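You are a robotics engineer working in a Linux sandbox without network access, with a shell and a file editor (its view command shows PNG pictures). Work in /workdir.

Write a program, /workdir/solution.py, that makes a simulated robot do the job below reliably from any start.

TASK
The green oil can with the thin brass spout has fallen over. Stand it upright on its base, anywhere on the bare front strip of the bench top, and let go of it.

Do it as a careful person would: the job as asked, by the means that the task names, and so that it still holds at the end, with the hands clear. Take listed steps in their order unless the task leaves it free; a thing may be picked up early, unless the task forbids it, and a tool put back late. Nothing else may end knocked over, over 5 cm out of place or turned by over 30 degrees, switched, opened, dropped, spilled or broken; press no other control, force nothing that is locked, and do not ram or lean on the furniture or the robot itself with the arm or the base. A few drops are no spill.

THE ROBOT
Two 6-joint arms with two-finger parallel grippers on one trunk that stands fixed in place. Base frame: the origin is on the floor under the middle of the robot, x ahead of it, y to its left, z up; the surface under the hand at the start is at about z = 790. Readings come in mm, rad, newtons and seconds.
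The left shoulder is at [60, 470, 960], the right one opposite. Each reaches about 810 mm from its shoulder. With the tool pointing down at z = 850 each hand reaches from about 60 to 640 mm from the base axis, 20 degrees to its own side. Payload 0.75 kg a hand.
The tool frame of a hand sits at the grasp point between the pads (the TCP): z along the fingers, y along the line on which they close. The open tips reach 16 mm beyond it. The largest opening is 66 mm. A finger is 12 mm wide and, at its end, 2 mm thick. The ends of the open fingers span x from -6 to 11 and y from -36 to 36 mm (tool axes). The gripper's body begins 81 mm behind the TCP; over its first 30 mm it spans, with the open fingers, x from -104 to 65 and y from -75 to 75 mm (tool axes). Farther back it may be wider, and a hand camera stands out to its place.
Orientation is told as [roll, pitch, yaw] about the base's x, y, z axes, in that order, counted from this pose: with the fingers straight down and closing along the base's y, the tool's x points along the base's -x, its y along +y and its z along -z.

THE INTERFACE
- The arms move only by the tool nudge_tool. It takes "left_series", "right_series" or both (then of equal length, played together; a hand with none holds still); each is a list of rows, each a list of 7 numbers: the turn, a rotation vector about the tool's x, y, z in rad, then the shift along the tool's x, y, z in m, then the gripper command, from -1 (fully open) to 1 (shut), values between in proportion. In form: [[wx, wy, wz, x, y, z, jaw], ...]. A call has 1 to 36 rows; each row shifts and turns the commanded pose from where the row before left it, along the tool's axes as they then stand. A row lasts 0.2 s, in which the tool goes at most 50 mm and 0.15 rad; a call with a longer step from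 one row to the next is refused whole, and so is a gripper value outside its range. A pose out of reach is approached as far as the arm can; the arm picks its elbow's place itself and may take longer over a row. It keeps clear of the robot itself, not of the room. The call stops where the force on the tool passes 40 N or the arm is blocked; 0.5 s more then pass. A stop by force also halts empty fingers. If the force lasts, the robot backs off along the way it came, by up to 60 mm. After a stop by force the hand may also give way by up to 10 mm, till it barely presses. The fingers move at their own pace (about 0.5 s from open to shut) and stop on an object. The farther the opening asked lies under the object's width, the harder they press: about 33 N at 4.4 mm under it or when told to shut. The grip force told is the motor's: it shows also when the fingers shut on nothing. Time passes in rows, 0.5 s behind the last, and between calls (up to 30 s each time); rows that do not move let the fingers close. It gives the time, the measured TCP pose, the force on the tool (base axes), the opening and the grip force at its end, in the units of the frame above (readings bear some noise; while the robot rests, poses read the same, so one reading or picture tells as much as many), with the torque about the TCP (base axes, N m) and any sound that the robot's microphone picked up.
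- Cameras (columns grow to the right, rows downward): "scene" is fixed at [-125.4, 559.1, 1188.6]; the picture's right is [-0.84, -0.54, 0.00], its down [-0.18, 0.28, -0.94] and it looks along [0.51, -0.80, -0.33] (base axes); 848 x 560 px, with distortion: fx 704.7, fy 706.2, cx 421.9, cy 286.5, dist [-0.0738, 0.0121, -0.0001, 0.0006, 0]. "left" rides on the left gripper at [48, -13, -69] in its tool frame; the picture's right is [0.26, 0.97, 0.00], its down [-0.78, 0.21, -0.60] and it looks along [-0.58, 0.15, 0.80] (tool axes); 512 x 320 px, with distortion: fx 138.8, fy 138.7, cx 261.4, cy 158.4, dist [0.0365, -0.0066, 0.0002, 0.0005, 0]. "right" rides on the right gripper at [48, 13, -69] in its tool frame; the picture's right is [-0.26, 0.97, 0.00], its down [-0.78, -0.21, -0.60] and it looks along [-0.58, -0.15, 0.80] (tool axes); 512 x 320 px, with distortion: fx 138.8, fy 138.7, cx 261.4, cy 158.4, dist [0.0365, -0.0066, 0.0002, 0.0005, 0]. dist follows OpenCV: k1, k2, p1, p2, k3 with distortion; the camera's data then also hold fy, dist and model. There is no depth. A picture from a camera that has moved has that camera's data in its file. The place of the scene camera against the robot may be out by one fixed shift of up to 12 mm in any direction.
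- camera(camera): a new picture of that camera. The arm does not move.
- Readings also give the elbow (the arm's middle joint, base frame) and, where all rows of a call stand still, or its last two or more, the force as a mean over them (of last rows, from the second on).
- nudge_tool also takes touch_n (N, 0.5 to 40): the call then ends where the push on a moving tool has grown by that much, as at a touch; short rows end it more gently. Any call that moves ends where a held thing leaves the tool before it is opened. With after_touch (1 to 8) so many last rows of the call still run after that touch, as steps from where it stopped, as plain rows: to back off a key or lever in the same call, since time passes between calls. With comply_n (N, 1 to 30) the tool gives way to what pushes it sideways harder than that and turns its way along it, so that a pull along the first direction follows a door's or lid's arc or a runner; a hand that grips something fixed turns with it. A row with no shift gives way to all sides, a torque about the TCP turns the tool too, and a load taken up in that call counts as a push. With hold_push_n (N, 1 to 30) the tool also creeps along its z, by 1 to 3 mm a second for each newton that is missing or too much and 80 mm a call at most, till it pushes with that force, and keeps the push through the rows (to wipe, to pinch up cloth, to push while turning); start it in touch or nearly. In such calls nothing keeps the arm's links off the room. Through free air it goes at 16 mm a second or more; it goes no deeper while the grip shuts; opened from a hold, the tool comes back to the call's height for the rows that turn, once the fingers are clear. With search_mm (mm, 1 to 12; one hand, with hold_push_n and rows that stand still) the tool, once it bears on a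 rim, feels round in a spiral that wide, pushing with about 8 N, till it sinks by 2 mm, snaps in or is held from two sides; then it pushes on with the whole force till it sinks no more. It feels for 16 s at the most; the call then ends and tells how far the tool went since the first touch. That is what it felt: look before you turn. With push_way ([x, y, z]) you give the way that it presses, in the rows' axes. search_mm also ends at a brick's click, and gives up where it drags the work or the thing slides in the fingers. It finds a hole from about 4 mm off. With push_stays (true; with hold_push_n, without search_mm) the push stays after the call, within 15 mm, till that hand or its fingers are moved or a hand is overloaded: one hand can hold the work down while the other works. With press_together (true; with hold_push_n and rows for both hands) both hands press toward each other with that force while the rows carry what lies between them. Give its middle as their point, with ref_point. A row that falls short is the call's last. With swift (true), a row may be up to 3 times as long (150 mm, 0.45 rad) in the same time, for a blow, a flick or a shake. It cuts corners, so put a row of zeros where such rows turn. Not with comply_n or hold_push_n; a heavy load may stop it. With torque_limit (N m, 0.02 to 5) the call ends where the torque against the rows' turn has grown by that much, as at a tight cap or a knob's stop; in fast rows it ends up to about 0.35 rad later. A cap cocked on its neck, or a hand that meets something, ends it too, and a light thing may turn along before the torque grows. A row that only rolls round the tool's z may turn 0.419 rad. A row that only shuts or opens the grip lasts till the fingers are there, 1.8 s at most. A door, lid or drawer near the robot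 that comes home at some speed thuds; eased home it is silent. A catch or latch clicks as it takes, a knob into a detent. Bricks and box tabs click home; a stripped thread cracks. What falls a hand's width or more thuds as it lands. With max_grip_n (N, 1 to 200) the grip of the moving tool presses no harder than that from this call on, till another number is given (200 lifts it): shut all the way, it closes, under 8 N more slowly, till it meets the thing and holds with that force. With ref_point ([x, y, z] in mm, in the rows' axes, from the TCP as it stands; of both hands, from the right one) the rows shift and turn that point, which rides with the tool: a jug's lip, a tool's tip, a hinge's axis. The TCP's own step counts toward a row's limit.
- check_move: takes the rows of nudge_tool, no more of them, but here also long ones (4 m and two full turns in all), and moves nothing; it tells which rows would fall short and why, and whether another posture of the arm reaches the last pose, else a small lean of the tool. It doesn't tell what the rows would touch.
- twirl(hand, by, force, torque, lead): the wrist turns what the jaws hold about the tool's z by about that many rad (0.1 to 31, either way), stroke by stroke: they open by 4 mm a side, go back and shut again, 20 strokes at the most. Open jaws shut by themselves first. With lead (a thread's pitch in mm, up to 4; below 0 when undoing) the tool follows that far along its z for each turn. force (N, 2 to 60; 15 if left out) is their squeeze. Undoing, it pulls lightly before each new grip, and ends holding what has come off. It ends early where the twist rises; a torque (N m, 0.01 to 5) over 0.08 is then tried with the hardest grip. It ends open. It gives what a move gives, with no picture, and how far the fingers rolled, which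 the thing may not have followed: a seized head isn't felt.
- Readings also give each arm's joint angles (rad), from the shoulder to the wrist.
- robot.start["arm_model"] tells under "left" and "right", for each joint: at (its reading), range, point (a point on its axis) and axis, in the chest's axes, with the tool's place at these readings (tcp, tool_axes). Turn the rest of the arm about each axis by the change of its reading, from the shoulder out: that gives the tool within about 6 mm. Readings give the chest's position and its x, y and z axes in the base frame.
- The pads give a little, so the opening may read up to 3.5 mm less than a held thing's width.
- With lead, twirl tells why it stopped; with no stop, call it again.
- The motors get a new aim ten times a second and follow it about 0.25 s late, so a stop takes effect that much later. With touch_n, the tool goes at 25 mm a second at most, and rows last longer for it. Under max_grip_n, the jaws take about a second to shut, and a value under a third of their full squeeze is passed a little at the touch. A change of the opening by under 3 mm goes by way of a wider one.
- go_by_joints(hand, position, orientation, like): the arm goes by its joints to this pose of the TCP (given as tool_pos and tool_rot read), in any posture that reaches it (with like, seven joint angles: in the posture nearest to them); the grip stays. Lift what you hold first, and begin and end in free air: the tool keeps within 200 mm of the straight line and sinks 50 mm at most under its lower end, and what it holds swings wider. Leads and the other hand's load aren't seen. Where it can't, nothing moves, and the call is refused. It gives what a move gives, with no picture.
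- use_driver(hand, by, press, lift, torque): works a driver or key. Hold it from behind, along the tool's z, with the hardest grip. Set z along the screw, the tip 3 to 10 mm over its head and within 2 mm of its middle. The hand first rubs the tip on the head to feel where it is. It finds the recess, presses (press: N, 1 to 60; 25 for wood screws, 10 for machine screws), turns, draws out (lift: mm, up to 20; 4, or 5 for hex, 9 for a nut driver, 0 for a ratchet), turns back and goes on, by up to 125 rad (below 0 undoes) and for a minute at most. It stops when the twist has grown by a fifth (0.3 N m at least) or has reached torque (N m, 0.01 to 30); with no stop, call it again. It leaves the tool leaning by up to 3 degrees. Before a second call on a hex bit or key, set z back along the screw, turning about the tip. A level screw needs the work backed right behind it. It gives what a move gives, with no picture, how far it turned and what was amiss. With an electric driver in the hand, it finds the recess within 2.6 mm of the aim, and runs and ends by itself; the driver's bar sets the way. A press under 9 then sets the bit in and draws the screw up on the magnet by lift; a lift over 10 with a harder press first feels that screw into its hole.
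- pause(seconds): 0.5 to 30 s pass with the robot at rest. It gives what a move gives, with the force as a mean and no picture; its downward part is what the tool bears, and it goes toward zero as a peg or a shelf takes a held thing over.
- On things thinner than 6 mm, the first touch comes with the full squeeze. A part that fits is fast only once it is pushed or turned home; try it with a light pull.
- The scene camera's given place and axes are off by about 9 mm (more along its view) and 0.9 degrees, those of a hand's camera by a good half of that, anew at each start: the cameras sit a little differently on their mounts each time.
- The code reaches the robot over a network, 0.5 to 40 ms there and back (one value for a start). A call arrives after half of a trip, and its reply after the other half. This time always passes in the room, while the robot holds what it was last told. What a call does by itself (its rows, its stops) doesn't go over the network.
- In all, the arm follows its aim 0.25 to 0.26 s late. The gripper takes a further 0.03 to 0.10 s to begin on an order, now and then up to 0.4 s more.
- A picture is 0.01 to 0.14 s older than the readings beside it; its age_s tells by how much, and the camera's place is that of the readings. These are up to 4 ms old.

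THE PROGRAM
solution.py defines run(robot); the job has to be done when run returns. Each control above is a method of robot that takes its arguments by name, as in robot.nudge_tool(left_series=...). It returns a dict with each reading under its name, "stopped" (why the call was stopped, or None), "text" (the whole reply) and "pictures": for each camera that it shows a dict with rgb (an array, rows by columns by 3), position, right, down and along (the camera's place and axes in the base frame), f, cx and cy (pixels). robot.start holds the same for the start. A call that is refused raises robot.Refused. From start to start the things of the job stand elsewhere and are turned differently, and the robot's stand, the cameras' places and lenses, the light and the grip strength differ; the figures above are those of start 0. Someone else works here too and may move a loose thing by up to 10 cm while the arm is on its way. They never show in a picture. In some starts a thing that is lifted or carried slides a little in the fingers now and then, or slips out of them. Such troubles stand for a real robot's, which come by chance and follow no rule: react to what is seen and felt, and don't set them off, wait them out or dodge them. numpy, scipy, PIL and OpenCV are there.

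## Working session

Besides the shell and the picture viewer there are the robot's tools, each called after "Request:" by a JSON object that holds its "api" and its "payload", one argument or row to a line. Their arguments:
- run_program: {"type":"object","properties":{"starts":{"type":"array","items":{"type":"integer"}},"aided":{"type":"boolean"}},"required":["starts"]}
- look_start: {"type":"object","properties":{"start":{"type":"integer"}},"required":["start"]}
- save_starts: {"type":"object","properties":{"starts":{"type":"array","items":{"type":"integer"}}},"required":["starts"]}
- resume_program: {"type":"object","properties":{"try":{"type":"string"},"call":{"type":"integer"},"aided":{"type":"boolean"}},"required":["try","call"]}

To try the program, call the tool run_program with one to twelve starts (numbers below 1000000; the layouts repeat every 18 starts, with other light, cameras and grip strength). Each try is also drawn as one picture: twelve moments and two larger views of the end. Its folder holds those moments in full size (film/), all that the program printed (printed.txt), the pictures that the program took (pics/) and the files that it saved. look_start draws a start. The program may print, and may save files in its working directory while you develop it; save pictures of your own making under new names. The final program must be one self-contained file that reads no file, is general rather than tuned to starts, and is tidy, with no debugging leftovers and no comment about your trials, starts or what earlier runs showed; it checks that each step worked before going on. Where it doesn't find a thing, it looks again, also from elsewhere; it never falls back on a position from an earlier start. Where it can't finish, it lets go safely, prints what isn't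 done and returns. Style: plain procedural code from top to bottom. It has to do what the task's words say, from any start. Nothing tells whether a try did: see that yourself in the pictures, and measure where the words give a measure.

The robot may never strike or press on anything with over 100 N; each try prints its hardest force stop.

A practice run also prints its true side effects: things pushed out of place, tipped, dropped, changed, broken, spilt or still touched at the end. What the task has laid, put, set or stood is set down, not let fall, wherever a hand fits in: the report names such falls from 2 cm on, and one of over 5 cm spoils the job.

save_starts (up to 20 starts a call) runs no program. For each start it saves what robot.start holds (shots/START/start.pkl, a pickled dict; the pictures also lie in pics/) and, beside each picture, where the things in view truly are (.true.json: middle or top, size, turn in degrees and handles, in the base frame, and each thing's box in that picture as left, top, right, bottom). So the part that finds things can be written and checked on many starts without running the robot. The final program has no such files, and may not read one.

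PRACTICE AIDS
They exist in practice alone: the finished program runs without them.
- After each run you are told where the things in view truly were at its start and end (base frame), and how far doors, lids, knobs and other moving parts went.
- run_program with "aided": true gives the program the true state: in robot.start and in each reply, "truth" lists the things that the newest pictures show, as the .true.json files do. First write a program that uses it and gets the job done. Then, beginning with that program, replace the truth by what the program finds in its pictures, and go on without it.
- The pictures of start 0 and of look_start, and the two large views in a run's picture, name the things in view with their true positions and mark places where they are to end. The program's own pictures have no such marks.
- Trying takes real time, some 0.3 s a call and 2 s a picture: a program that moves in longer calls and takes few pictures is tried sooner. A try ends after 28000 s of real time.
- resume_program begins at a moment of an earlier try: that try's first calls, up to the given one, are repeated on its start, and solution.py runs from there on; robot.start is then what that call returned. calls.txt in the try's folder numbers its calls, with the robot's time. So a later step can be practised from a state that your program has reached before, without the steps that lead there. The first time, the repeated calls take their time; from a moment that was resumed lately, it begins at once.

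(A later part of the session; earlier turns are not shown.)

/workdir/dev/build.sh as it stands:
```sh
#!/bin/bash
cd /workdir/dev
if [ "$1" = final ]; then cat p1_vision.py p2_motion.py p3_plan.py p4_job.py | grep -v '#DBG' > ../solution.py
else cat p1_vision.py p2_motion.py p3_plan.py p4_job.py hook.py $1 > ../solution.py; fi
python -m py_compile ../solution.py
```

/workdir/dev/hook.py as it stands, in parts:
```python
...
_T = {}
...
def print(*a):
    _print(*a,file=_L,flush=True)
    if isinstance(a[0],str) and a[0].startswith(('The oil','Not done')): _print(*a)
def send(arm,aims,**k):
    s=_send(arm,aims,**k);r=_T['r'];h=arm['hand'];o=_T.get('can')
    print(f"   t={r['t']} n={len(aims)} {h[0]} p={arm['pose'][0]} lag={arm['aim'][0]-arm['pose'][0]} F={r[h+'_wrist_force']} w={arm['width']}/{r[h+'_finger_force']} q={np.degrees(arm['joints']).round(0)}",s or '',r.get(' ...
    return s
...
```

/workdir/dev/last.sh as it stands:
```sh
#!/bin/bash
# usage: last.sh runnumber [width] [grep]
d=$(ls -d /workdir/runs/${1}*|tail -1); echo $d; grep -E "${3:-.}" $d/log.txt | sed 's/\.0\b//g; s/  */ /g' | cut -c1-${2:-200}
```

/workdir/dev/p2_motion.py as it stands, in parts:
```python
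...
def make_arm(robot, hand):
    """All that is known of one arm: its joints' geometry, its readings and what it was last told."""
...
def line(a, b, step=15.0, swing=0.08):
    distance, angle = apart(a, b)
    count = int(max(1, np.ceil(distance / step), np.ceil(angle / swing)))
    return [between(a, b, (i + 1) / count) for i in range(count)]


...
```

```bash
cd /workdir/dev; ls ../runs/009_start7; ./last.sh 009_start7 180 | head -60
```

```text
calls.txt
film
film.png
log.txt
pics
printed.txt
solution.py
/workdir/runs/009_start7
 t=5 n=11 r p=[ 290.9 -280.4 1071. ] lag=[-3.5 -2.9 1.4] F=[10.5, 9.7, 4.1] w=66/0 q=[ 39. -12. 101. 0. 91. 39.] ([339, 176, 799], -86, 91, 890)
 t=6.1 n=3 l p=[ 322.6 194.6 1067.7] lag=[-0.6 1.6 6. ] F=[10.9, -13.7, 5.7] w=66/0 q=[46. 4. 83. 0. 93. 46.] ([339, 176, 799], -86, 91, 890)
survey q=0.88 mid=[392.7 190.9 815.1] tilt=96 err=[ -0.6 16.6 -17. ] [-5.7 -6.7 1.8]
bench ((array([278.6, 186.5]), array([1. , 0.1])), array([402.4, 193. ]))
plan left [-1, 1, 0.2, 0.8, 7.43] 19 36 [ 68. 54. 79. -64. 112. 60.]
 t=10.7 n=3 l p=[ 322.8 195.3 1067.6] lag=[-0.8 0.9 6.1] F=[8.2, -9.6, 4.3] w=66/0 q=[46. 4. 83. 0. 93. 46.] ([339, 176, 799], -86, 91, 890)
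 t=14.7 n=17 l p=[ 324.3 194.7 1161.7] lag=[ 1.1 -1.9 -3. ] F=[-12.4, 12.1, -14.6] w=66/0.1 q=[ 46. 9. 58. 0. 113. 46.] ([339, 176, 799], -86, 91, 890)
 t=15.8 n=3 l p=[ 324.4 194.6 1161.9] lag=[ 1. -1.8 -3.2] F=[-11.4, 10.8, -13.6] w=66/0 q=[ 46. 9. 58. 0. 113. 46.] ([339, 176, 799], -86, 91, 890)
 t=17.5 n=6 l p=[ 324.2 189.8 1069.5] lag=[-3.2 1.9 5.1] F=[12.7, -12, 7.1] w=66/0.1 q=[47. 5. 82. 0. 94. 47.] ([339, 176, 799], -86, 91, 890)
survey q=0.94 mid=[392. 191. 815.] tilt=95 err=[ 0.4 16.9 -16.2] [-5.7 -5. 1.5]
bench ((array([277.9, 186.5]), array([1. , 0.1])), array([401.8, 193. ]))
plan left [-1, 1, 0.2, 0.8, 10.02] 23 37 [ 68. 53. 80. -64. 112. 59.]
 t=25.1 n=16 l p=[298.6 84.5 880.8] lag=[-3.1 0.4 -3.6] F=[-3.3, 23.2, 6.9] w=66/0.1 q=[ 77. 66. 52. -65. 125. 47.] ([339, 176, 799], -86, 91, 890)
track q=0.37 mid=[391. 183.9 830.7] tilt=104 err=[-10.1 1.3 -8.6] [ 8.4 -11.9 -8.9]
 t=26.4 n=3 l p=[298.5 84.3 880.9] lag=[-3. 0.6 -3.7] F=[-2.9, 21.4, 5.8] w=66/0.2 q=[ 77. 66. 52. -65. 125. 47.] ([339, 176, 799], -86, 91, 890)
 t=27.5 n=15 l p=[296.7 80.8 882.2] lag=[-46.3 -62.9 14.1] F=[-5.4, 23.1, 7.1] w=66/0.1 q=[ 78. 66. 51. -65. 126. 46.] ([339, 176, 799], -86, 91, 890)
 t=30.6 n=14 l p=[274.3 91.7 875.7] lag=[-52.6 -79.5 18.2] F=[0.9, 4.6, -1.9] w=66/0.1 q=[ 80. 64. 58. -62. 125. 51.] ([339, 176, 799], -86, 91, 890)
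 t=31.6 n=15 l p=[292.2 130.2 871.4] lag=[ -66.7 -120.8 23.9] F=[3.5, -19.4, 0] w=66/0 q=[ 77. 58. 73. -61. 120. 58.] ([339, 176, 799], -86, 91, 890)
 t=32.5 n=22 l p=[292.9 131.9 871.2] lag=[ -64.5 -125.2 21.9] F=[4.4, -20.5, -1] w=66/0 q=[ 77. 58. 74. -61. 119. 58.] ([339, 176, 799], -86, 91, 890)
 t=33.6 n=3 l p=[292.9 132.1 871.2] lag=[ -64.5 -125.4 21.9] F=[3.2, -18.6, -0.2] w=66/0 q=[ 77. 58. 74. -61. 119. 58.] ([339, 176, 799], -86, 91, 890)
 t=34.8 n=16 l p=[309.2 168.4 865.1] lag=[0. 0. 0.] F=[-3.3, 14.1, 5.6] w=66/0 q=[ 74. 54. 83. -60. 114. 62.] stopped in row 3 (left hand): the force on the tool passed its limit a
 t=38.8 n=16 l p=[ 325.2 183.7 1079.6] lag=[1.7 2.6 9.8] F=[7.4, -9.6, 2.2] w=66/0.2 q=[47. 5. 81. -0. 92. 45.] ([352, 198, 799], -104, 91, 890)
survey q=0.95 mid=[401.6 198.3 814.9] tilt=92 err=[ 2.5 12.6 -15.3] [-1.8 -1. 1.9]
bench ((array([279.8, 190.3]), array([1. , 0.1])), array([411.6, 197.2]))
plan left [1, 1, -0.2, 0.66, 27.77] 52 30 [ 29. 21. 146. 150. 65. -97.]
plan left [1, 1, 0, 0.66, 15.26] 49 38 [ 27. 29. 145. 148. 80. -93.]
 t=53.6 n=37 l p=[312.2 290.3 877.2] lag=[-2.9 4.8 -3.2] F=[6.3, -2.1, 6.2] w=66/0 q=[ 5. 30. 161. 127. 91. -104.] ([352, 198, 799], -104, 91, 890)
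track q=0.55 mid=[401.7 178.3 836.2] tilt=90 err=[ -4.4 -59.6 -56.3] [ 81. -11.2 -0.8]
 t=55.5 n=3 l p=[311.1 290.8 876.8] lag=[-1.8 4.3 -2.8] F=[6, -1.6, 6.1] w=66/0 q=[ 5. 30. 161. 128. 91. -104.] ([352, 198, 799], -104, 91, 890)
 t=57.5 n=15 l p=[289.4 313.8 886.5] lag=[-28.2 42.7 14.8] F=[3.5, -1.8, -15.4] w=66/0 q=[ -6. 28. 165. 115. 90. -107.] ([352, 198, 799], -104, 91, 890)
 t=59.6 n=10 l p=[283.1 302.8 882.7] lag=[-33.7 53.6 17.5] F=[3.5, -1.3, -13.9] w=66/0.1 q=[ -1. 27. 166. 120. 89. -107.] ([352, 198, 799], -104, 91, 890)
 t=62.6 n=11 l p=[282.6 303. 881.5] lag=[-33.2 53.4 18.7] F=[2, -2.7, -18.7] w=66/0.1 q=[ -1. 27. 166. 121. 89. -106.] ([352, 198, 799], -104, 91, 890)
 t=65.5 n=11 l p=[306.3 318.1 877.1] lag=[-29.3 53.4 18.9] F=[-7.5, -3.2, -13] w=66/0 q=[ -6. 27. 162. 116. 87. -108.] ([352, 198, 799], -104, 91, 890)
 t=66.6 n=3 l p=[306.7 318.2 877.2] lag=[-29.7 53.3 18.8] F=[-6.3, -3.7, -12.5] w=66/0 q=[ -6. 27. 162. 116. 87. -108.] ([352, 198, 799], -104, 91, 890)
 t=75.9 n=39 l p=[ 353.3 148.9 1075.1] lag=[-29.2 52.1 29.9] F=[2.4, -1.8, -5.3] w=66/0 q=[49. 14. 69. -4. 95. 46.] ([294, 187, 802], -110, 91, 884)
survey q=0.62 mid=[334.8 167.5 818.2] tilt=86 err=[ -2.1 4.2 -120.5] [120. -31.4 -1. ]
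bench ((array([280.7, 160. ]), array([1. , 0.1])), array([368.5, 165.1]))
 t=79.5 n=8 l p=[ 258.8 154.9 1048.1] lag=[-30.2 50.8 23.3] F=[9.7, -12.3, 5.4] w=66/0.1 q=[58. 2. 90. -1. 87. 57.] ([294, 187, 802], -110, 91, 884)
survey q=0.89 mid=[341.9 173.6 816.5] tilt=91 err=[ 9.1 17.4 -11.4] [-4.8 1.3 2.8]
bench ((array([279.6, 167.2]), array([1. , 0.1])), array([367.5, 171. ]))
plan left [1, 1, 0, 0.66, 17.14] 51 39 [ 38. 18. 150. 151. 63. -99.]
 t=95.1 n=39 l p=[285.9 219.5 881.8] lag=[-32.3 55. 10.5] F=[2.9, -2.4, 4.5] w=66/0 q=[ 30. 13. 160. 144. 67. -98.] ([346, 197, 799], 77, 91, 890)
 t=96.3 n=3 l p=[285.7 219.8 881.5] lag=[-32.1 54.7 10.8] F=[2.6, -2.8, 2.4] w=66/0 q=[ 30. 13. 160. 144. 67. -98.] ([346, 197, 799], 77, 91, 890)
 t=100 n=16 l p=[266.7 243.8 899.5] lag=[-31.9 54. 18.8] F=[7.5, -4.7, -14.6] w=66/0.2 q=[ 24. 3. 166. 138. 64. -96.] ([346, 197, 799], 77, 91, 890)
 t=102.6 n=10 l p=[265.3 243. 903.8] lag=[-31.3 52.7 19.4] F=[7.3, -5.5, -15] w=66/0.1 q=[ 24. 3. 166. 137. 65. -92.] ([346, 197, 799], 77, 91, 890)
 t=105.2 n=10 l p=[266.4 245.2 896.6] lag=[-31.4 53.2 20.4] F=[7.6, -6.1, -13.1] w=66/0 q=[ 24. 4. 166. 137. 64. -92.] ([346, 197, 799], 77, 91, 890)
 t=107.7 n=10 l p=[265.5 241.9 904.4] lag=[-31.5 53.8 18.8] F=[5.5, -4.4, -9] w=66/0 q=[ 24. 3. 166. 137. 65. -92.] ([346, 197, 799], 77, 91, 890)
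 t=108.8 n=3 l p=[265.4 241.9 904.5] lag=[-31.4 53.8 18.7] F=[5.7, -4.8, -7.7] w=66/0.1 q=[ 24. 3. 166. 137. 65. -92.] ([346, 197, 799], 77, 91, 890)
 t=117.7 n=37 l p=[ 305.4 136.5 1054.7] lag=[-29.4 52. 29.9] F=[1.7, -0.1, -9.3] w=66/0 q=[56. 11. 77. -4. 92. 58.] ([346, 197, 799], 77, 91, 890)
survey q=0.80 mid=[393. 201.5 824.4] tilt=89 err=[-0.1 7.1 -3.9] [5. 1. 6.5]
bench ((array([279. , 192.8]), array([1. , 0.1])), array([414.8, 199.3]))
plan left [1, 1, -0.2, 0.66, 29.98] 54 43 [ 18. 26. 144. 132. 77. -86.]
 t=131.2 n=37 l p=[343. 268.8 878.9] lag=[-33.1 56.1 12.4] F=[5, -0.9, 6.9] w=66/0 q=[ 7. 27. 152. 124. 83. -89.] ([368, 197, 825], 77, 91, 834)
 t=132.3 n=3 l p=[343.1 269.2 878.7] lag=[-33.2 55.7 12.6] F=[4.1, 0.6, 7.7] w=66/0 q=[ 7. 27. 152. 124. 83. -89.] ([368, 197, 825], 77, 91, 833)
 t=135.9 n=15 l p=[321.2 290.2 891.8] lag=[-32.4 54.6 19.5] F=[5.8, -2.2, -15.4] w=66/0 q=[ 1. 23. 157. 117. 84. -89.] ([388, 173, 823], 83, 91, 838)
 t=138.4 n=10 l p=[322.6 290.2 890.1] lag=[-33.8 54.7 20.6] F=[6.6, -2.1, -14] w=66/0.2 q=[ 1. 24. 156. 117. 84. -89.] ([388, 173, 823], 83, 91, 838)
 t=141 n=10 l p=[321.7 289.8 890.6] lag=[-32.9 55.1 19.9] F=[6.1, -2.1, -15.1] w=66/0 q=[ 1. 23. 156. 117. 84. -89.] ([388, 173, 823], 83, 91, 838)
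 t=143.6 n=10 l p=[321.5 289.1 892.5] lag=[-32.7 55.7 18.4] F=[5.1, -2.4, -16.5] w=66/0 q=[ 1. 23. 157. 117. 84. -89.] ([388, 173, 823], 83, 91, 838)
 t=144.7 n=3 l p=[321.3 289.1 892.5] lag=[-32.5 55.7 18.4] F=[5, -1.4, -14.7] w=66/0 q=[ 1. 23. 157. 117. 84. -89.] ([388, 173, 823], 83, 91, 838)
```

View /workdir/runs/009_start7/film.png

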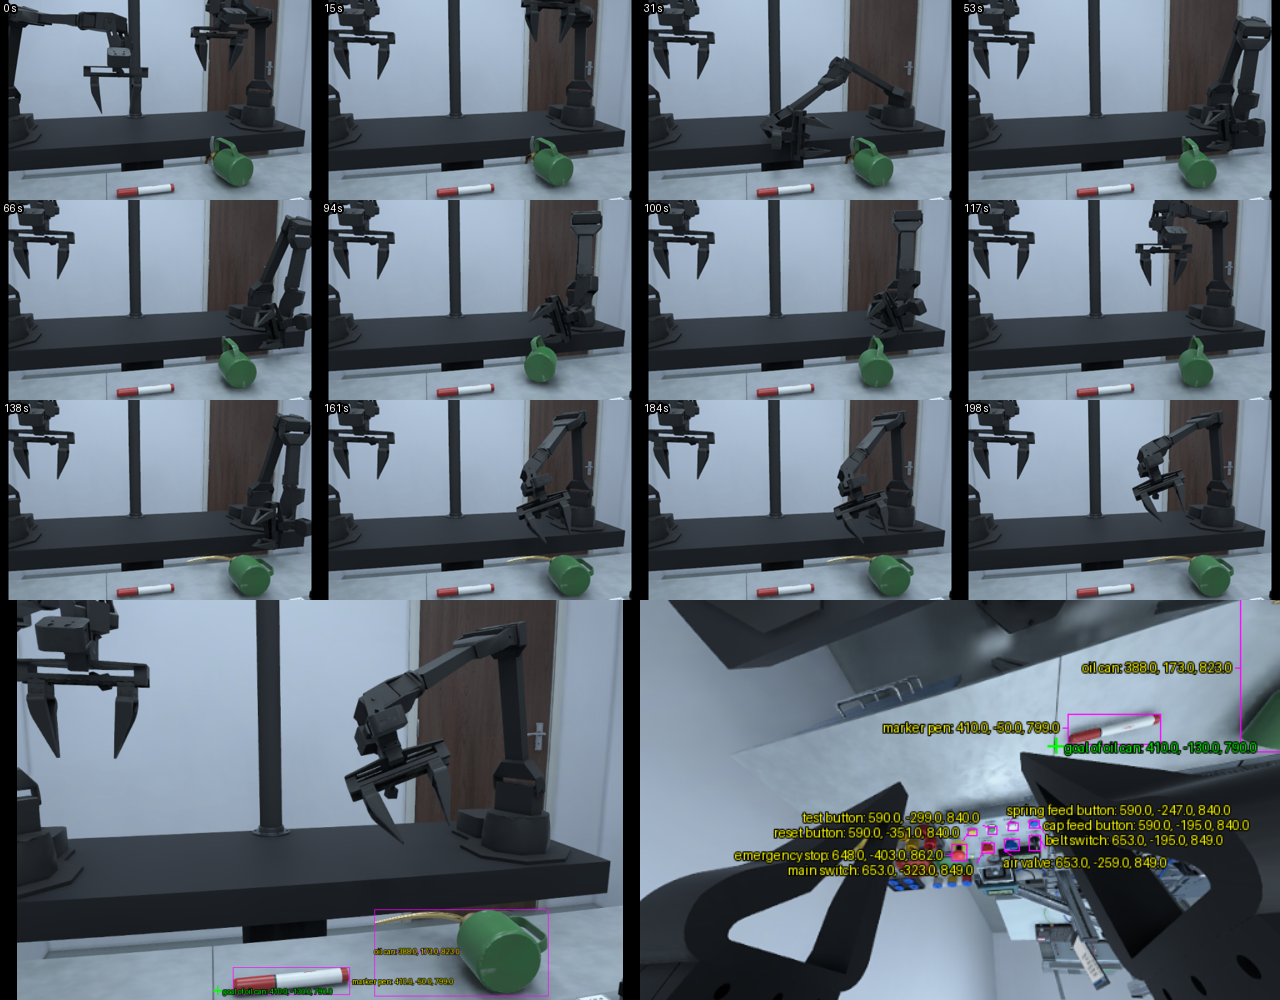

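```bash
cd /workdir/dev; sed -n 10,16p ../runs/009_start7/calls.txt | cut -c1-400; ./last.sh 009_start13 170; ./last.sh 009_start10 170 | tail -22
```

```text
10 25.1 s camera
11 26.4 s nudge_tool
12 27.5 s nudge_tool
13 30.6 s nudge_tool
14 31.6 s nudge_tool
15 32.5 s nudge_tool
16 33.6 s nudge_tool
/workdir/runs/009_start13
 t=4.2 n=11 r p=[ 289.7 -284.1 1069.8] lag=[-1.1 -0.6 2.5] F=[11, 9.2, 6.3] w=66/0.1 q=[ 39. -12. 101. 0. 91. 39.] ([347, 136, 832], -95, 91, 818)
 t=5.8 n=5 l p=[ 342.4 117.5 1067.4] lag=[ 2. -1. -2.3] F=[-14.4, 16.7, -12] w=66/0.1 q=[51. 19. 62. 0. 99. 51.] ([347, 136, 832], -95, 91, 818)
survey q=0.97 mid=[406.5 117.6 823.6] tilt=91 err=[15.1 15.2 -3.3] [-0.8 0.3 0.9]
bench ((array([292.5, 116.9]), array([1., 0.])), array([416.5, 116.9]))
plan left [1, 1, 0, 0.66, 34.37] 64 40 [ 66. 38. 90. -51. 51. 92.]
plan left [1, 1, 0, 0.73, 27.7] 62 45 [ 67. 38. 92. -57. 51. 99.]
 t=13.3 n=13 l p=[297.9 50.4 899.2] lag=[-1.5 1.5 -7.8] F=[1.5, -3.8, 5.7] w=66/0 q=[ 77. 27. 95. -50. 62. 95.] ([347, 136, 832], -95, 91, 818)
track q=0.84 mid=[403.8 99. 839. ] tilt=93 err=[11. -2.1 8.9] [ 0.8 -2.2 -0.9]
 t=15 n=4 l p=[319.1 34. 880.8] lag=[ 1.9 -1.2 -3.6] F=[-5.1, 15.7, 3] w=20.2/0.1 q=[ 75. 32. 91. -54. 61. 95.] ([347, 136, 832], -95, 91, 818)
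track q=0.73 mid=[403.5 99.2 838.4] tilt=94 err=[10.6 -1.6 7.1] [ 1.5 -3.2 -1.2]
 t=16.6 n=4 l p=[337.9 35.5 860.2] lag=[ 1.8 0.9 -5.8] F=[-4.9, 7.8, 4.3] w=20.2/0.1 q=[ 74. 35. 91. -57. 59. 97.] ([347, 136, 832], -95, 91, 818)
 t=17.6 n=2 l p=[338.5 36.9 857.8] lag=[ 0.5 3.7 -7.6] F=[-0.4, -6.3, 5.4] w=20.2/0.2 q=[ 73. 35. 91. -57. 58. 97.] ([347, 136, 832], -95, 91, 818)
track q=0.56 mid=[403. 98.7 838.8] tilt=95 err=[ 9.7 -1.4 6. ] [ 2.2 -4.3 -2. ]
 t=19.3 n=5 l p=[351.2 40.1 841.2] lag=[ 0.4 2.5 -5.9] F=[-1.7, -0.3, 4.7] w=20.2/0.1 q=[ 72. 38. 91. -60. 57. 98.] ([347, 136, 832], -95, 91, 818)
track q=0.43 mid=[403.9 99.3 840.8] tilt=97 err=[10.8 0. 4.7] [ 4.4 -6.5 -2.4]
 t=21.2 n=6 l p=[368.9 40.4 828.7] lag=[ 1.9 1.5 -3.8] F=[-4, 11.5, 3.7] w=20.2/0 q=[ 71. 41. 89. -63. 57. 99.] ([347, 136, 832], -95, 91, 818)
 t=22.5 n=3 l p=[368.9 40.6 827.4] lag=[ 1.9 1.3 -2.5] F=[-4.2, 15.2, 3.2] w=3.5/20.2 q=[ 71. 41. 89. -63. 57. 99.] ([348, 139, 832], -95, 91, 817)
swivel -1.8325957145940461
 t=24.7 n=5 l p=[368.4 43.1 832.1] lag=[ 2.4 -2.7 21. ] F=[4, -10.2, -14.1] w=4/20.4 q=[ 71. 40. 89. -62. 58. 97.] ([347, 142, 831], -95, 90, 822)
 t=26 n=4 l p=[368.4 42.8 841.9] lag=[ 1.5 -5.5 23.9] F=[0.8, 1.3, -14.5] w=5.3/20.3 q=[ 71. 39. 89. -62. 58. 96.] ([347, 143, 828], -95, 90, 831)
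 t=33.3 n=33 l p=[358.5 131.4 887. ] lag=[ 0.4 1.8 -2.6] F=[2, -4.7, 2] w=3.5/19.5 q=[ 65. 39. 78. -41. 91. -52.] ([432, 85, 900], 144, 5, 873)
 t=36.9 n=15 r p=[ 356. -65.6 1036.6] lag=[-1. 0.9 -6.9] F=[1.7, -0.5, 5.7] w=66/0 q=[ 46. 3. 105. 38. 32. 21.] ([432, 85, 898], 144, 5, 872)
held q=0.73 mid=[415.6 112.7 839. ] tilt=2 err=[ 7.8 6.6 -18. ] [-1.7 -4. 4.2]
held q=0.90 mid=[420.3 119.9 860.3] tilt=5 err=[18.7 18.3 8.4] [ 0.3 0.4 -2.2]
fused q=1.00 mid=[410.6 97.6 855.6] tilt=4 err=[ 7.6 -4.2 1.8] [-0.2 -1.4 -1.6]
 t=45.1 n=2 l p=[357.9 131.8 882.5] lag=[ 0.9 1.6 -2.3] F=[-2.1, 6.3, 0.7] w=3.5/19.9 q=[ 65. 39. 78. -41. 91. -52.] ([432, 85, 893], 144, 5, 868)
 t=45.8 n=1 l p=[358. 131. 880.4] lag=[ 0.8 2.4 -4.2] F=[1.6, -4.4, 2.5] w=3.5/19.8 q=[ 65. 40. 78. -41. 90. -52.] ([432, 84, 891], 144, 5, 866)
 t=46.6 n=1 l p=[358.4 130.9 875.7] lag=[ 0.4 2.5 -3.5] F=[0.6, -3.5, 2.1] w=3.5/20.1 q=[ 65. 40. 78. -41. 90. -52.] ([432, 84, 886], 144, 5, 862)
 t=47.3 n=1 l p=[358.4 130.7 871.5] lag=[ 0.4 2.7 -3.3] F=[1.3, -2.6, 1.2] w=3.5/19.9 q=[ 65. 41. 78. -41. 90. -52.] ([431, 83, 883], 143, 5, 858)
 t=48 n=1 l p=[358.2 130.8 868.9] lag=[ 0.6 2.6 -4.7] F=[2, -6, 3.3] w=3.3/20.3 q=[ 65. 41. 78. -41. 89. -51.] ([430, 84, 883], 143, 3, 855)
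 t=48.8 n=1 l p=[358.5 130.8 866.9] lag=[ 0.3 2.6 -6.7] F=[0.5, -4.3, 4.6] w=3.3/20 q=[ 65. 41. 78. -41. 89. -50.] ([430, 84, 883], 143, 2, 853)
 t=49.5 n=1 l p=[358.2 130.4 864.6] lag=[ 0.6 3. -8.4] F=[0.5, -2.5, 5.8] w=3.3/20.3 q=[ 65. 41. 78. -41. 89. -50.] ([429, 84, 883], 143, 1, 851)
 t=50.2 n=1 l p=[358.8 130.1 863.7] lag=[ 0. 3.3 -11.5] F=[-3.4, -0.8, 10.5] w=3.5/19.9 q=[ 65. 41. 78. -41. 88. -50.] ([429, 84, 883], 143, 0, 850)
 t=51 n=1 l p=[359.6 129.9 863.7] lag=[ -0.8 3.5 -15.5] F=[-1.9, -3.6, 13.6] w=3.3/19.7 q=[ 66. 41. 79. -41. 88. -49.] ([430, 83, 883], 143, 0, 850)
 t=51.9 n=2 l p=[359.6 129.8 863.7] lag=[-0.8 3.6 -5.5] F=[-0.3, 2.6, 2.7] w=3.3/20.2 q=[ 66. 41. 79. -41. 88. -50.] ([430, 83, 883], 143, 0, 850)
 t=53.2 n=3 l p=[359.2 130.1 863.3] lag=[-0.4 3.3 -5.1] F=[-0.3, 1.2, 3.3] w=20.5/0.2 q=[ 66. 41. 79. -41. 88. -50.] ([430, 83, 883], 143, 0, 850)
 t=57.2 n=17 l p=[322.7 82.5 934.7] lag=[-1. -0.6 -4.1] F=[-6.6, 23.8, -1.6] w=20.5/0 q=[ 71. 41. 64. -40. 103. -55.] ([430, 83, 883], 143, 0, 850)
 t=58.6 n=3 l p=[322.5 82.5 935. ] lag=[-0.8 -0.6 -4.4] F=[-6.7, 22.4, -1.5] w=66/0.1 q=[ 71. 41. 63. -40. 103. -55.] ([430, 83, 883], 143, 0, 850)
end q=0.67 mid=[423.1 115. 813.8] tilt=5 err=[ 9.8 5.1 -26.3] [-4. -3. 10.8]
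The oil can stands on the front strip.
swivel 1.8325957145940461
 t=24 n=8 l p=[322.9 109.3 843.5] lag=[ 0.8 -4.4 15.4] F=[-0.3, 1.5, -11.2] w=3.5/32.9 q=[ 70. 30. 99. -44. 61. 101.] ([290, 192, 851], -81, 89, 840)
 t=25.1 n=3 l p=[324.1 107.7 850. ] lag=[-0.6 -2.4 14.9] F=[5.7, -17.7, -10.6] w=3.5/32.8 q=[ 70. 29. 100. -45. 61. 101.] ([292, 191, 855], -81, 89, 847)
 t=32.3 n=32 l p=[409.8 195. 885.7] lag=[ 1.7 1.4 12.3] F=[15, -5.7, -10.4] w=3/32.9 q=[ 21. 15. 123. 82. 40. 58.] ([315, 166, 896], 11, 5, 864)
 t=36.3 n=17 r p=[ 294.1 10.7 1036.8] lag=[-0.2 3.9 -1.5] F=[-6.4, -11.4, -1.2] w=66/0 q=[61. 7. 99. 17. 26. 50.] ([316, 166, 897], 11, 5, 865)
held q=0.93 mid=[348.3 178.7 848.1] tilt=5 err=[ 2.3 6.1 -1.7] [ 0.4 0.4 -3.9]
held q=0.79 mid=[367.6 181. 843.7] tilt=5 err=[21. 12. -6.6] [ 0.3 0.8 -0.5]
fused q=1.00 mid=[350.2 174.5 858.3] tilt=3 err=[3.2 6.9 8.1] [1.3 1. 1.2]
 t=37.8 n=2 l p=[409.6 197.3 882.9] lag=[-0.7 0.1 -4. ] F=[2.6, 0, 3.4] w=3/32.9 q=[ 21. 16. 123. 84. 40. 56.] ([315, 167, 893], 12, 5, 862)
 t=38.5 n=1 l p=[410.3 196.8 878.8] lag=[-1.4 0.6 -3.9] F=[4.3, 1.1, 3.3] w=3/32.2 q=[ 21. 16. 123. 85. 40. 55.] ([316, 167, 890], 12, 5, 858)
 t=39.3 n=1 l p=[410.4 196.7 874.7] lag=[-1.5 0.7 -3.8] F=[2.6, 0.7, 3.1] w=3/33.1 q=[ 21. 17. 123. 86. 40. 54.] ([316, 166, 885], 12, 5, 853)
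 t=40 n=1 l p=[411.1 196.3 873.4] lag=[-2.2 1.1 -6.5] F=[3.3, -0.1, 5] w=3/33.3 q=[ 21. 17. 124. 87. 40. 53.] ([317, 165, 886], 12, 5, 852)
 t=40.8 n=1 l p=[412.7 195.3 871.5] lag=[-3.8 2.1 -8.6] F=[-0.1, 0.1, 8.1] w=3/32.4 q=[ 21. 18. 124. 88. 40. 52.] ([319, 163, 885], 13, 3, 851)
 t=41.5 n=1 l p=[413.2 194.9 870.5] lag=[ -4.3 2.5 -11.6] F=[-0.3, -1.1, 9.1] w=3/33.1 q=[ 21. 18. 124. 89. 40. 52.] ([320, 161, 885], 13, 3, 850)
 t=42.2 n=1 l p=[413.8 193.8 869.7] lag=[ -4.9 3.6 -14.8] F=[0.2, -0.2, 11.3] w=3/32.6 q=[ 21. 18. 124. 90. 40. 51.] ([321, 159, 885], 13, 2, 849)
 t=43 n=1 l p=[414.8 192.5 869.2] lag=[ -5.9 4.9 -18.3] F=[-2.3, 2.9, 16.1] w=3.2/33 q=[ 21. 19. 124. 91. 40. 50.] ([322, 158, 885], 13, 2, 849)
 t=43.9 n=2 l p=[412.9 193.3 869.8] lag=[-4. 4.1 -8.9] F=[0.1, -2.5, 5] w=3/32.9 q=[ 21. 18. 123. 90. 40. 51.] ([320, 158, 884], 13, 1, 849)
 t=46 n=3 l p=[412.7 193.1 869.9] lag=[-3.8 4.3 -9. ] F=[1.2, 1.7, -0.5] w=20/0 q=[ 21. 18. 123. 89. 40. 51.] ([319, 158, 883], 13, 0, 850)
 t=49.8 n=16 l p=[394.2 255.3 932.6] lag=[-0.5 3. 5.4] F=[13, -5.5, -5.6] w=20/0 q=[ 12. 4. 128. 73. 48. 63.] ([319, 158, 883], 13, 0, 850)
 t=51.3 n=3 l p=[393.4 255.3 933.2] lag=[0.3 3. 4.8] F=[4.6, -3.9, -6.8] w=66/0.1 q=[ 12. 3. 128. 73. 48. 63.] ([319, 158, 883], 13, 0, 850)
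end q=0.90 mid=[349.4 176.9 832.9] tilt=1 err=[ 1.5 8.5 -2.5] [ 0.9 0.5 -3. ]
The oil can stands on the front strip.
```

```bash
cd /workdir/dev; cat > exp.py <<'E'
def run(robot):
    arm=make_arm(robot,'left');keys=set(robot.start)
    def show():
        r=_T['r'];print('NEW',{k:r[k] for k in r if k not in keys and k not in('text','truth','pictures')});print([l for l in r['text'].split('\n') if not l.startswith(('left_','right_','chest','t:'))])
    a=arm['aim']
    send(arm,line(a,(a[0]+[0,0,30],a[1])));show()
    send(arm,line(arm['aim'],(a[0]+[0,0,260],a[1])));show()
    send(arm,[arm['aim']]*2);show()
    send(arm,line(arm['aim'],(arm['aim'][0]-[0,0,100],a[1])));show()
    send(arm,line(arm['aim'],(arm['aim'][0]+[0,0,115],a[1])));show()
    send(arm,line(arm['aim'],(arm['aim'][0]-[0,0,150],a[1])));show()
    send(arm,line(arm['aim'],(np.array([330,-150,1000.]),a[1])));show()
    send(arm,line(arm['aim'],(arm['aim'][0]+[0,150,0],a[1])));show()
E
./build.sh exp.py
```

```text
(no output)
```

Request:
{"api": "run_program", "payload": {
  "starts": [0],
  "aided": true
}}

```text
start 0: the program ran to its end; ended at 17 s after 8 calls; force stops 0; side effects: none; picture: runs/010_start0/film.png
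truly, at the start (base frame, mm): oil can middle [292.0, 140.0, 832.0], turned -82.0 degrees; assembly bench front strip top [360.0, -130.0, 790.0], turned -90.0 degrees; marker pen middle [360.0, -90.0, 799.0], turned -90.0 degrees; cap feed button middle [540.0, -195.0, 840.0], slid to -0.0 (shut 0.0, open 4.0); spring feed button middle [540.0, -247.0, 840.0], slid to -0.0 (shut 0.0, open 4.0); test button middle [540.0, -299.0, 840.0], slid to -0.0 (shut 0.0, open 4.0); belt switch middle [603.0, -195.0, 849.0], turned to 0.0 degrees (shut -50.0, open 50.0); reset button middle [540.0, -351.0, 840.0], slid to -0.0 (shut 0.0, open 4.0); air valve middle [603.0, -259.0, 849.0], turned to 90.0 degrees (shut 0.0, open 90.0); main switch middle [603.0, -323.0, 849.0], turned to 90.0 degrees (shut 0.0, open 90.0); emergency stop middle [598.0, -403.0, 862.0], slid to 0.0 (shut 0.0, open 8.0); wide-bore cylinder body middle [547.0, -502.0, 806.0], turned -90.0 degrees; tester guard lid middle [724.0, -320.0, 849.0], turned to -0.0 degrees (shut 0.0, open 100.0); fallen cylinder cap middle [667.0, 238.0, 795.0], turned -70.0 degrees; wide-bore cylinder body middle [603.0, -501.0, 806.0], turned 51.0 degrees; narrow-bore cylinder body middle [546.0, -564.0, 806.0], turned -43.0 degrees
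truly, at the end (base frame, mm): oil can middle [292.0, 140.0, 832.0], turned -82.0 degrees; assembly bench front strip top [360.0, -130.0, 790.0], turned -90.0 degrees; marker pen middle [360.0, -90.0, 799.0], turned -90.0 degrees; cap feed button middle [540.0, -195.0, 840.0], slid to -0.0 (shut 0.0, open 4.0); spring feed button middle [540.0, -247.0, 840.0], slid to -0.0 (shut 0.0, open 4.0); test button middle [540.0, -299.0, 840.0], slid to -0.0 (shut 0.0, open 4.0); belt switch middle [603.0, -195.0, 849.0], turned to 0.0 degrees (shut -50.0, open 50.0); reset button middle [540.0, -351.0, 840.0], slid to -0.0 (shut 0.0, open 4.0); air valve middle [603.0, -259.0, 849.0], turned to 90.0 degrees (shut 0.0, open 90.0); main switch middle [603.0, -323.0, 849.0], turned to 90.0 degrees (shut 0.0, open 90.0); emergency stop middle [598.0, -403.0, 862.0], slid to 0.0 (shut 0.0, open 8.0); fallen cylinder cap middle [667.0, 238.0, 795.0], turned -70.0 degrees; wide-bore cylinder body middle [547.0, -502.0, 806.0], turned -90.0 degrees; tester guard lid middle [724.0, -320.0, 849.0], turned to -0.0 degrees (shut 0.0, open 100.0); wide-bore cylinder body middle [603.0, -501.0, 806.0], turned 51.0 degrees; narrow-bore cylinder body middle [546.0, -564.0, 806.0], turned -43.0 degrees
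truly, parts that move: cap feed button slides from 0 (shut) to 4 (open) mm: -0 at the start, -0 to -0 on the way, -0 at the end; spring feed button slides from 0 (shut) to 4 (open) mm: -0 at the start, -0 to -0 on the way, -0 at the end; test button slides from 0 (shut) to 4 (open) mm: -0 at the start, -0 to -0 on the way, -0 at the end; belt switch turns from -50 (shut) to 50 (open) degrees: 0 at the start, 0 to 0 on the way, 0 at the end; reset button slides from 0 (shut) to 4 (open) mm: -0 at the start, -0 to -0 on the way, -0 at the end; air valve turns from 0 (shut) to 90 (open) degrees: 90 at the start, 90 to 90 on the way, 90 at the end; main switch turns from 0 (shut) to 90 (open) degrees: 90 at the start, 90 to 90 on the way, 90 at the end; emergency stop slides from 0 (shut) to 8 (open) mm: 0 at the start, 0 to 0 on the way, 0 at the end
```

```bash
cd /workdir/dev; ./last.sh 010 700
```

```text
/workdir/runs/010_start0
 t=1.1 n=2 l p=[ 332.8 118.6 1008.9] lag=[ 0.5 -0.6 8.6] F=[-2.1, 3.4, -6.6] w=66/0.1 q=[52. 18. 75. 0. 88. 52.] ([292, 140, 832], -82, 91, 818)
NEW {"left joints allow a turn about the tool's z of": [3.84, -2.094]}
["left joints allow a turn about the tool's z of: [3.84, -2.094]"]
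 t=3.8 n=16 l p=[ 331.4 120.4 1168.2] lag=[ 1.9 -2.4 79.3] F=[-12.6, 16.2, -15.2] w=66/0 q=[ 52. 30. 25. 0. 126. 52.] ([292, 140, 832], -82, 91, 818)
NEW {'left hand out of reach, approached as far as the arm can': 'row 11 (row 11: joint 5 at its end (1 is at the shoulder); short by 13 mm and 0 rad)', "left joints allow a turn about the tool's z of": [3.84, -2.094]}
['left hand out of reach, approached as far as the arm can: row 11 (row 11: joint 5 at its end (1 is at the shoulder); short by 13 mm and 0 rad)', "left joints allow a turn about the tool's z of: [3.84, -2.094]"]
 t=4.7 n=2 l p=[ 331.5 120.2 1168.2] lag=[ 1.8 -2.2 79.3] F=[-12, 15, -13.3] w=66/0.1 q=[ 52. 30. 24. 0. 126. 52.] ([292, 140, 832], -82, 91, 818)
NEW {'left_mean force': [-12.36, 15.97, -14.74], 'right_mean force': [-1.8, -1.95, -1.47], "left joints allow a turn about the tool's z of": [3.84, -2.094]}
["left joints allow a turn about the tool's z of: [3.84, -2.094]"]
 t=6.7 n=7 l p=[ 334.6 116.7 1053.5] lag=[-1.3 1.3 94. ] F=[12.9, -17.8, 7.2] w=66/0 q=[52. 19. 65. 0. 98. 52.] ([292, 140, 832], -82, 91, 818)
NEW {"left joints allow a turn about the tool's z of": [3.84, -2.094]}
["left joints allow a turn about the tool's z of: [3.84, -2.094]"]
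 t=8.8 n=8 l p=[ 331.3 120.4 1168. ] lag=[ 2. -2.4 94.5] F=[-4.7, 5.1, -3] w=66/0 q=[ 52. 29. 25. 0. 126. 52.] ([292, 140, 832], -82, 91, 818)
NEW {'left hand out of reach, approached as far as the arm can': 'row 8 (row 8: joint 5 at its end (1 is at the shoulder); short by 15 mm and 0 rad)', "left joints allow a turn about the tool's z of": [3.84, -2.094]}
['left hand out of reach, approached as far as the arm can: row 8 (row 8: joint 5 at its end (1 is at the shoulder); short by 15 mm and 0 rad)', "left joints allow a turn about the tool's z of: [3.84, -2.094]"]
 t=11.3 n=10 l p=[ 333.8 117.5 1005.7] lag=[ -0.5 0.5 106.8] F=[12.3, -13.9, 3.9] w=66/0 q=[52. 19. 75. 0. 88. 52.] ([292, 140, 832], -82, 91, 818)
NEW {"left joints allow a turn about the tool's z of": [3.84, -2.094]}
["left joints allow a turn about the tool's z of: [3.84, -2.094]"]
 t=14.2 n=20 l p=[332.2 -35.7 952.8] lag=[ -2.2 -114.3 47.2] F=[-6.6, 13.6, -1.4] w=66/0 q=[ 62. 58. 17. 0. 106. 61.] ([292, 140, 832], -82, 91, 818)
NEW {'left hand out of reach, approached as far as the arm can': 'row 12 (row 12: the arm is stretched; short by 6 mm and 0 rad)', "left joints allow a turn about the tool's z of": [4.014, -1.92]}
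['left hand out of reach, approached as far as the arm can: row 12 (row 12: the arm is stretched; short by 6 mm and 0 rad)', "left joints allow a turn about the tool's z of: [4.014, -1.92]"]
 t=16.8 n=10 l p=[330.2 112.1 938.2] lag=[ -0.2 -112.1 61.8] F=[10.8, -15.6, 0.8] w=66/0.1 q=[53. 21. 84. 0. 76. 53.] ([292, 140, 832], -82, 91, 818)
NEW {"left joints allow a turn about the tool's z of": [3.84, -2.094]}
["left joints allow a turn about the tool's z of: [3.84, -2.094]"]
```

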